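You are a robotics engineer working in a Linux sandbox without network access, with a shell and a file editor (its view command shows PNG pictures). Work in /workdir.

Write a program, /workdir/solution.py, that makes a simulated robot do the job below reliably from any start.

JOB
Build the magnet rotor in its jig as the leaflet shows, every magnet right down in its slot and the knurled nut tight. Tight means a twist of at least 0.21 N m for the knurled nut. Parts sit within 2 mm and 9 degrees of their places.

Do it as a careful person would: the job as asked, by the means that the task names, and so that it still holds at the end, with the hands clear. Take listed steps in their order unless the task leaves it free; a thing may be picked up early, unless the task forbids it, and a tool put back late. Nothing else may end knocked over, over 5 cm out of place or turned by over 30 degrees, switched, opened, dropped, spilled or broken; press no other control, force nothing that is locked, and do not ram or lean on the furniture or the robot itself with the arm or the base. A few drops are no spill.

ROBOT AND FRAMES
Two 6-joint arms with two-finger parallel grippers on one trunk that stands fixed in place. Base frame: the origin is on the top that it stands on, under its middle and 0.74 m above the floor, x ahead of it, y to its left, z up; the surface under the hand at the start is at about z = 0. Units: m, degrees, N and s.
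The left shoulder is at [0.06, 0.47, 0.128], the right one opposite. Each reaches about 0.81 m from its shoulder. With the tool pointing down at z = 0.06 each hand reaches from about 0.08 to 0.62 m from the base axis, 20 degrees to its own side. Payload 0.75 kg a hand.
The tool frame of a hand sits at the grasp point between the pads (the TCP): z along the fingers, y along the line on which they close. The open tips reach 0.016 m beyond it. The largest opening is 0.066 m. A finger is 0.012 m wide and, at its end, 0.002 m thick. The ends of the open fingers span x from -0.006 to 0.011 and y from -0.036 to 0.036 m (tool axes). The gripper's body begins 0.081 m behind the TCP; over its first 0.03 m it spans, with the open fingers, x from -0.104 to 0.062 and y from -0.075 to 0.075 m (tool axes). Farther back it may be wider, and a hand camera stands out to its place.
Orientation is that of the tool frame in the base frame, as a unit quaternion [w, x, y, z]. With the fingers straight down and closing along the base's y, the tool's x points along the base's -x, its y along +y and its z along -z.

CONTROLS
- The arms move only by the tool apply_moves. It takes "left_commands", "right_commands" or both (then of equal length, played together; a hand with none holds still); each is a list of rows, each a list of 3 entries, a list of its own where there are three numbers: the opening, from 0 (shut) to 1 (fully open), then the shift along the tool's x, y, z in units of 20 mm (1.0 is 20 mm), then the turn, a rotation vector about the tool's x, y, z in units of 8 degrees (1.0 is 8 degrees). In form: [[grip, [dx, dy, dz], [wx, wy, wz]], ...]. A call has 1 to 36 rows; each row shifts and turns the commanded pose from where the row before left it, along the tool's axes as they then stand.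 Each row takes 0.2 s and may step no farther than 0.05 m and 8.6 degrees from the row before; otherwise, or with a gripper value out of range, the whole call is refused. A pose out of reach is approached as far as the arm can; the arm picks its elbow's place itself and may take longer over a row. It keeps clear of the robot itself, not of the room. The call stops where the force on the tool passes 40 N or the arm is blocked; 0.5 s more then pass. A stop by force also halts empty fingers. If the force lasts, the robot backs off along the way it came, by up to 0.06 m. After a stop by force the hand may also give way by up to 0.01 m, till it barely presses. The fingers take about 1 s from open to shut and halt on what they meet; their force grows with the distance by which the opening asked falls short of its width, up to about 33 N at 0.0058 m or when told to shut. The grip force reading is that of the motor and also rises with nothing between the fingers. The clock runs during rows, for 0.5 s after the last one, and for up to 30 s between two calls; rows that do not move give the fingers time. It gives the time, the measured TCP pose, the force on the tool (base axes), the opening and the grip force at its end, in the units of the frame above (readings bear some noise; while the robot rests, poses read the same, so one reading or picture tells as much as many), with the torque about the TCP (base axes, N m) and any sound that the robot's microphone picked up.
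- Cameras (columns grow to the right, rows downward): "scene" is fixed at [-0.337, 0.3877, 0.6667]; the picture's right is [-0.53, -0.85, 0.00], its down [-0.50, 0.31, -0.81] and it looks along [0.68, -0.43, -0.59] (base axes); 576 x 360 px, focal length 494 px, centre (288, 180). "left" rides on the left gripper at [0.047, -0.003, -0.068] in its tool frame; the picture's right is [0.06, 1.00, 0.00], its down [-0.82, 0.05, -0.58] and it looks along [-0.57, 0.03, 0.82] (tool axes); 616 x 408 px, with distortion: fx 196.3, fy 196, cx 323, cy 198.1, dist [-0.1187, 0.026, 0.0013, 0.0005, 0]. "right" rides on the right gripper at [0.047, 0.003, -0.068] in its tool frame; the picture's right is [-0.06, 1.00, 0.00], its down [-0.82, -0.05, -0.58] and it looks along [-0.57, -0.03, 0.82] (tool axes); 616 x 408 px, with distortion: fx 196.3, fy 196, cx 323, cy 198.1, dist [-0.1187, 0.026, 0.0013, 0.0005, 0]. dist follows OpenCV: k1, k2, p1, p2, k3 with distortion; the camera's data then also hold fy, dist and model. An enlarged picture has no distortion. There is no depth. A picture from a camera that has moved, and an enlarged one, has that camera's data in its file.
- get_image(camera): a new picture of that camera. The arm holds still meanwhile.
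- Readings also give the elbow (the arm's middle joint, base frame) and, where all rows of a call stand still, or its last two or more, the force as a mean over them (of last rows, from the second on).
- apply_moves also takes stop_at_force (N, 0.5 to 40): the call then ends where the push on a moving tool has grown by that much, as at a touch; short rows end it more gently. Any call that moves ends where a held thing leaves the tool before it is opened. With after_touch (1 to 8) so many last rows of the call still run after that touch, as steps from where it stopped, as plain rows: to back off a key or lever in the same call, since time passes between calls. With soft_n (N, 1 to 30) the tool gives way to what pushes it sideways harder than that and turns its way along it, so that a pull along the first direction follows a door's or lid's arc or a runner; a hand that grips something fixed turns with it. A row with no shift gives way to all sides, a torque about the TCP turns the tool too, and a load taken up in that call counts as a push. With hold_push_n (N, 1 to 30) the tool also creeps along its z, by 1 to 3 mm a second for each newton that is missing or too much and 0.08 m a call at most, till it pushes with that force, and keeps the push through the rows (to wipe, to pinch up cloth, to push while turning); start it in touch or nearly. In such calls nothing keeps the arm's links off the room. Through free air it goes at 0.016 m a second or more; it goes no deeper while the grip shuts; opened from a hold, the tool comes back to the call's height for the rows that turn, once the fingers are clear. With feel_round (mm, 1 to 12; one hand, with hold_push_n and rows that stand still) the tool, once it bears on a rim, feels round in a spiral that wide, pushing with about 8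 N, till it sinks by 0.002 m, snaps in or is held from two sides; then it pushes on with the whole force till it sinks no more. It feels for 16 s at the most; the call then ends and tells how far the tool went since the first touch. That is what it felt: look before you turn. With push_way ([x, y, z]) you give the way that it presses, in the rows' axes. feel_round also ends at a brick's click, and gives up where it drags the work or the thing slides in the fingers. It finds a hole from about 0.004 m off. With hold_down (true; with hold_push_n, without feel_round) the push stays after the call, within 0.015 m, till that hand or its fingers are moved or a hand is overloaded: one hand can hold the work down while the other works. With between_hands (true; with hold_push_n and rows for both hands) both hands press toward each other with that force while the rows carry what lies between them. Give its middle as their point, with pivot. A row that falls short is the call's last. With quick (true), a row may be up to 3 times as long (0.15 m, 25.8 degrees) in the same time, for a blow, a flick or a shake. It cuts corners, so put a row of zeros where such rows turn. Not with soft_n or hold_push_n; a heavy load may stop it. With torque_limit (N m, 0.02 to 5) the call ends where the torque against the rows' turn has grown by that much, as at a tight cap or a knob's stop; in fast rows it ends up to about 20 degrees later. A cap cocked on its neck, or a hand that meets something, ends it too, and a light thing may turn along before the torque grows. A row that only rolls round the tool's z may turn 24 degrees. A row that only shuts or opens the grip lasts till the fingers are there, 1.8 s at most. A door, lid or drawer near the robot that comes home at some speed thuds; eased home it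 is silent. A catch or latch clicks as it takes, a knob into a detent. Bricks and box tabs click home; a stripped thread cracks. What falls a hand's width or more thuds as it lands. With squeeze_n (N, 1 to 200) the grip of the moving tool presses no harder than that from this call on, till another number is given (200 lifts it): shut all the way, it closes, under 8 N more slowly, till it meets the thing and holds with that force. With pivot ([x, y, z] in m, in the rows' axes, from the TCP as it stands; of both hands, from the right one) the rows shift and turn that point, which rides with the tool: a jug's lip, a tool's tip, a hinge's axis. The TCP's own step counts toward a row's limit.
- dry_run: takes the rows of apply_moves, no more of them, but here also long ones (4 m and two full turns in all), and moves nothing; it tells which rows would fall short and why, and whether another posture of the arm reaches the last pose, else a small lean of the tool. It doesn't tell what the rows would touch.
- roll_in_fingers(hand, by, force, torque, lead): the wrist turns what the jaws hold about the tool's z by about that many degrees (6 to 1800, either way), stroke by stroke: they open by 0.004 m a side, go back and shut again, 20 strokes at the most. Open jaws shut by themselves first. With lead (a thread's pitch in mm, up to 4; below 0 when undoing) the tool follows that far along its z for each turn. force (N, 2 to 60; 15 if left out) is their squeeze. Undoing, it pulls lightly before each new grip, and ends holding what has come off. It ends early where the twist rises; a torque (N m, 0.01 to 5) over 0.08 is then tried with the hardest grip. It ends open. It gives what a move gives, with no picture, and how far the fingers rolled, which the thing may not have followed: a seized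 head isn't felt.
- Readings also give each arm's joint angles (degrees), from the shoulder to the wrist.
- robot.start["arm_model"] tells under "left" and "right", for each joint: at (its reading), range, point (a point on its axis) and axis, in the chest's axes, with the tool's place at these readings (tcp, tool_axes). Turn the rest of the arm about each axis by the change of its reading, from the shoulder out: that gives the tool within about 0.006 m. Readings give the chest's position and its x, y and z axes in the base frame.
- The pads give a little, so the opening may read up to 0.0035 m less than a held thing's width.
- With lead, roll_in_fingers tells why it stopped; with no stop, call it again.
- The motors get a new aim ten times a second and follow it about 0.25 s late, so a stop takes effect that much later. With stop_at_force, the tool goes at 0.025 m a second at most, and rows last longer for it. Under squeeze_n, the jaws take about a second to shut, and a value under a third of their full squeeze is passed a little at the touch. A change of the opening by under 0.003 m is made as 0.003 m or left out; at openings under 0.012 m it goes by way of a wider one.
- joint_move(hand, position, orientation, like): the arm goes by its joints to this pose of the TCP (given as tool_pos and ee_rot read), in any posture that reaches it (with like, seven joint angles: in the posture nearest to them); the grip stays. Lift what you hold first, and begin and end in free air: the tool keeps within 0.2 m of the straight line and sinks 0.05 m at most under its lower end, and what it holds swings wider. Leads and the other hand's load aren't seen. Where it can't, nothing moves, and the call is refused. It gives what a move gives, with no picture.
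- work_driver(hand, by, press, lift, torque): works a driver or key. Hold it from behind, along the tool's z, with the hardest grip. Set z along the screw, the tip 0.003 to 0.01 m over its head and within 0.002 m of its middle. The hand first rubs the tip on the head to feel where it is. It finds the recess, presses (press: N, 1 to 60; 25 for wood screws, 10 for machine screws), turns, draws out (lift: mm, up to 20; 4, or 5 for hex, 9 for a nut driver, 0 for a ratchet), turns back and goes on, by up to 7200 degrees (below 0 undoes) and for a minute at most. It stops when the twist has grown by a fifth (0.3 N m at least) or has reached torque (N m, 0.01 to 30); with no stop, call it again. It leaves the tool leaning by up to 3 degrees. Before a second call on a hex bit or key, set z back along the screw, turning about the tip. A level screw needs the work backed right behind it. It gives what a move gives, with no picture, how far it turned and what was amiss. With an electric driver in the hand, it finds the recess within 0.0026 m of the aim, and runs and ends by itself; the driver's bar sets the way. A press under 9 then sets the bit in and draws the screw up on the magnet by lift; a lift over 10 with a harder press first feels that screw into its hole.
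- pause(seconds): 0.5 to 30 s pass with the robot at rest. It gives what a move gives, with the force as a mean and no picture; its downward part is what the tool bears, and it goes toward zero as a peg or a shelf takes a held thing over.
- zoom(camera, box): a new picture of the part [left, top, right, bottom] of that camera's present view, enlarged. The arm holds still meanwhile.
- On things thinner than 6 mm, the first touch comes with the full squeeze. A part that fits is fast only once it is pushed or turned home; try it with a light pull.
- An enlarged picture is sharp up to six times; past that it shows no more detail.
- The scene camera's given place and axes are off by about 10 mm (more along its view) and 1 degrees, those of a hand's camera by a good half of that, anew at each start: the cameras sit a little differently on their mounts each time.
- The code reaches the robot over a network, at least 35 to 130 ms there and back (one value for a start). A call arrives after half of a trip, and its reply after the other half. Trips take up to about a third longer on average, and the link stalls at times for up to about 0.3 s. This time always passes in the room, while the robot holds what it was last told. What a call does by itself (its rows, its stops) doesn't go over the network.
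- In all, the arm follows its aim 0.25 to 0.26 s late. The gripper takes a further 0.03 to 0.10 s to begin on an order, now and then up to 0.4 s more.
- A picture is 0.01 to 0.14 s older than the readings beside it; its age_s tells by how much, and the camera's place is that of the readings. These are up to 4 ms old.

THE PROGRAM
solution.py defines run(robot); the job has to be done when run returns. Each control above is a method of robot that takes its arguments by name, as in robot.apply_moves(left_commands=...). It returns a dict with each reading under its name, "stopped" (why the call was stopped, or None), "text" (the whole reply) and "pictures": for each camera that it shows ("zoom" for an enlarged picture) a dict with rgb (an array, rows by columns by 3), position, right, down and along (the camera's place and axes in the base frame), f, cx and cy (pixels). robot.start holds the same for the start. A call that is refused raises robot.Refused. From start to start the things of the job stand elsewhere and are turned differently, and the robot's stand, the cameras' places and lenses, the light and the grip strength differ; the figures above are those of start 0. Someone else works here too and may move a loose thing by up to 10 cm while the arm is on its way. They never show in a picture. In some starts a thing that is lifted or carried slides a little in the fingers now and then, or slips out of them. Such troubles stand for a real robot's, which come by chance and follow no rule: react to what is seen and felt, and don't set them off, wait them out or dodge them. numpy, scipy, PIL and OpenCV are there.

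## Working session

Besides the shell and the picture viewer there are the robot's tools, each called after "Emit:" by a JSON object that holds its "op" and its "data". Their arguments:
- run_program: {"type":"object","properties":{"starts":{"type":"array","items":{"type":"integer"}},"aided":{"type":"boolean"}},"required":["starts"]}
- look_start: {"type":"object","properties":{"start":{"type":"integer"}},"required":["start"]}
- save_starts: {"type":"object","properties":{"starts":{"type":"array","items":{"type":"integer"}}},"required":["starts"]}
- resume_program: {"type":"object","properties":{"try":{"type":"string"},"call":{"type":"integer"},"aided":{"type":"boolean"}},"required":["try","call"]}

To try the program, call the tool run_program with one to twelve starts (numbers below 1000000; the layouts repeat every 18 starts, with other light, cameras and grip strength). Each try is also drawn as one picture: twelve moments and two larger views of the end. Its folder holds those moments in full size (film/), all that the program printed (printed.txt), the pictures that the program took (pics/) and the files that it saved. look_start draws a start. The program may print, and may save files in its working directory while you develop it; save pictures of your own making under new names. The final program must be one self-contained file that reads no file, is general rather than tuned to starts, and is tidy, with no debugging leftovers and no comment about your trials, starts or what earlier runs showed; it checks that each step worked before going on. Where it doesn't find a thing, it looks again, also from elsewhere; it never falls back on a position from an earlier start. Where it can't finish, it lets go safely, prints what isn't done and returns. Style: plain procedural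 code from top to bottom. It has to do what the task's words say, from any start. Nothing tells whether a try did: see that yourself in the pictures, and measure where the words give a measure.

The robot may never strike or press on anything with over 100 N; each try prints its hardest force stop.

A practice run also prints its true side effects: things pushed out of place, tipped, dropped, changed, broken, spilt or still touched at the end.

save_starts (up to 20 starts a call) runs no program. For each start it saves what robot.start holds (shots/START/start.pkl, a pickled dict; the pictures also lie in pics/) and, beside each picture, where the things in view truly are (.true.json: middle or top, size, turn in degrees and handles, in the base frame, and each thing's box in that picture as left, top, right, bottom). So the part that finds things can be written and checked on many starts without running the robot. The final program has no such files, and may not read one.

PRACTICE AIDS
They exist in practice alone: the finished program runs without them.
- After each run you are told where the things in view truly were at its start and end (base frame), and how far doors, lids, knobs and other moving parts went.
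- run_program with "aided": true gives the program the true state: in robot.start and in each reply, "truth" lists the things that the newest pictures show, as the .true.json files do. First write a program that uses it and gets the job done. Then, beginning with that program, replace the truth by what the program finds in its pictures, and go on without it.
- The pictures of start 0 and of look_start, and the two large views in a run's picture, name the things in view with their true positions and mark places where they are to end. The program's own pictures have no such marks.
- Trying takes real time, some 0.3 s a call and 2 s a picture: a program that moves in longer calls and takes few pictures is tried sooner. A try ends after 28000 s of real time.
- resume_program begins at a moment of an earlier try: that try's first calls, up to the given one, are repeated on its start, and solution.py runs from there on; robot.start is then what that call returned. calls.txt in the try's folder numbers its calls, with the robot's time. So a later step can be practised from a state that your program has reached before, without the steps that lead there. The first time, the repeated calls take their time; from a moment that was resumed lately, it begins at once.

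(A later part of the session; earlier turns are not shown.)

View /workdir/m1.png

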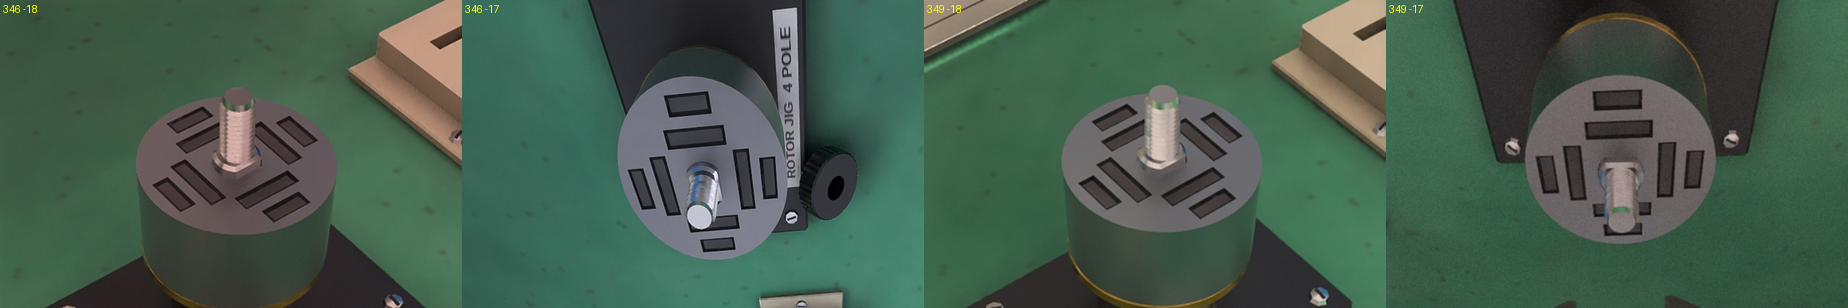

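View /workdir/m2.png

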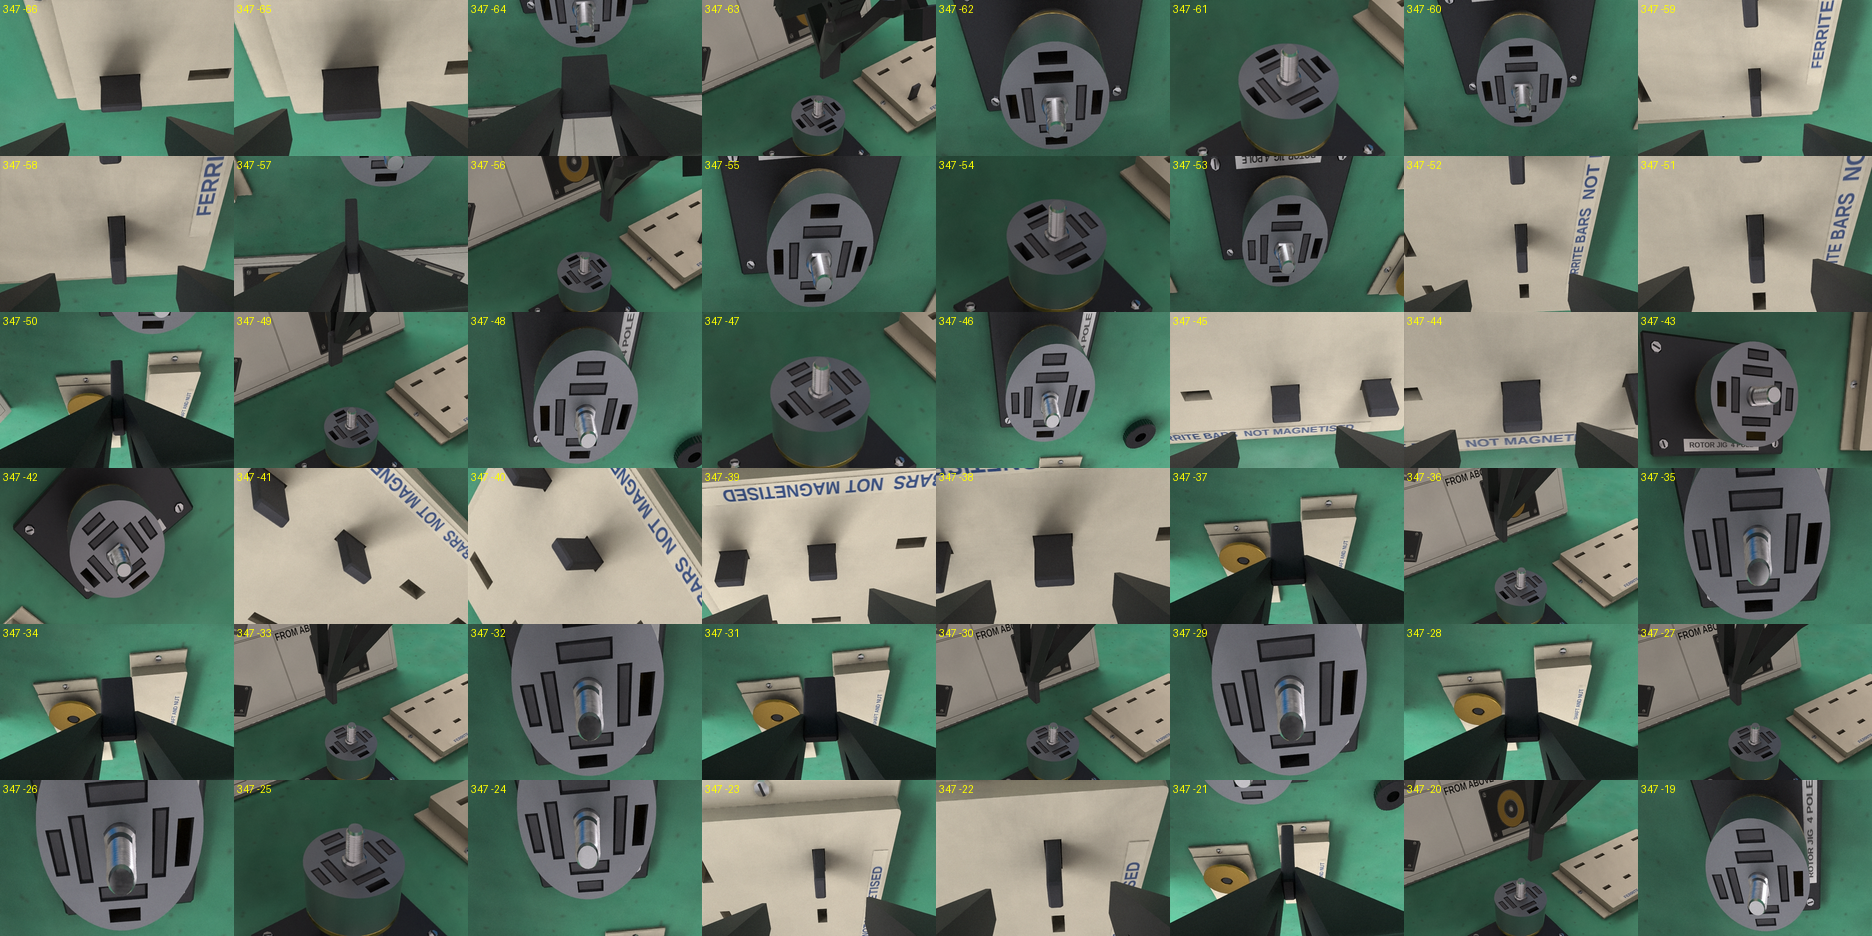

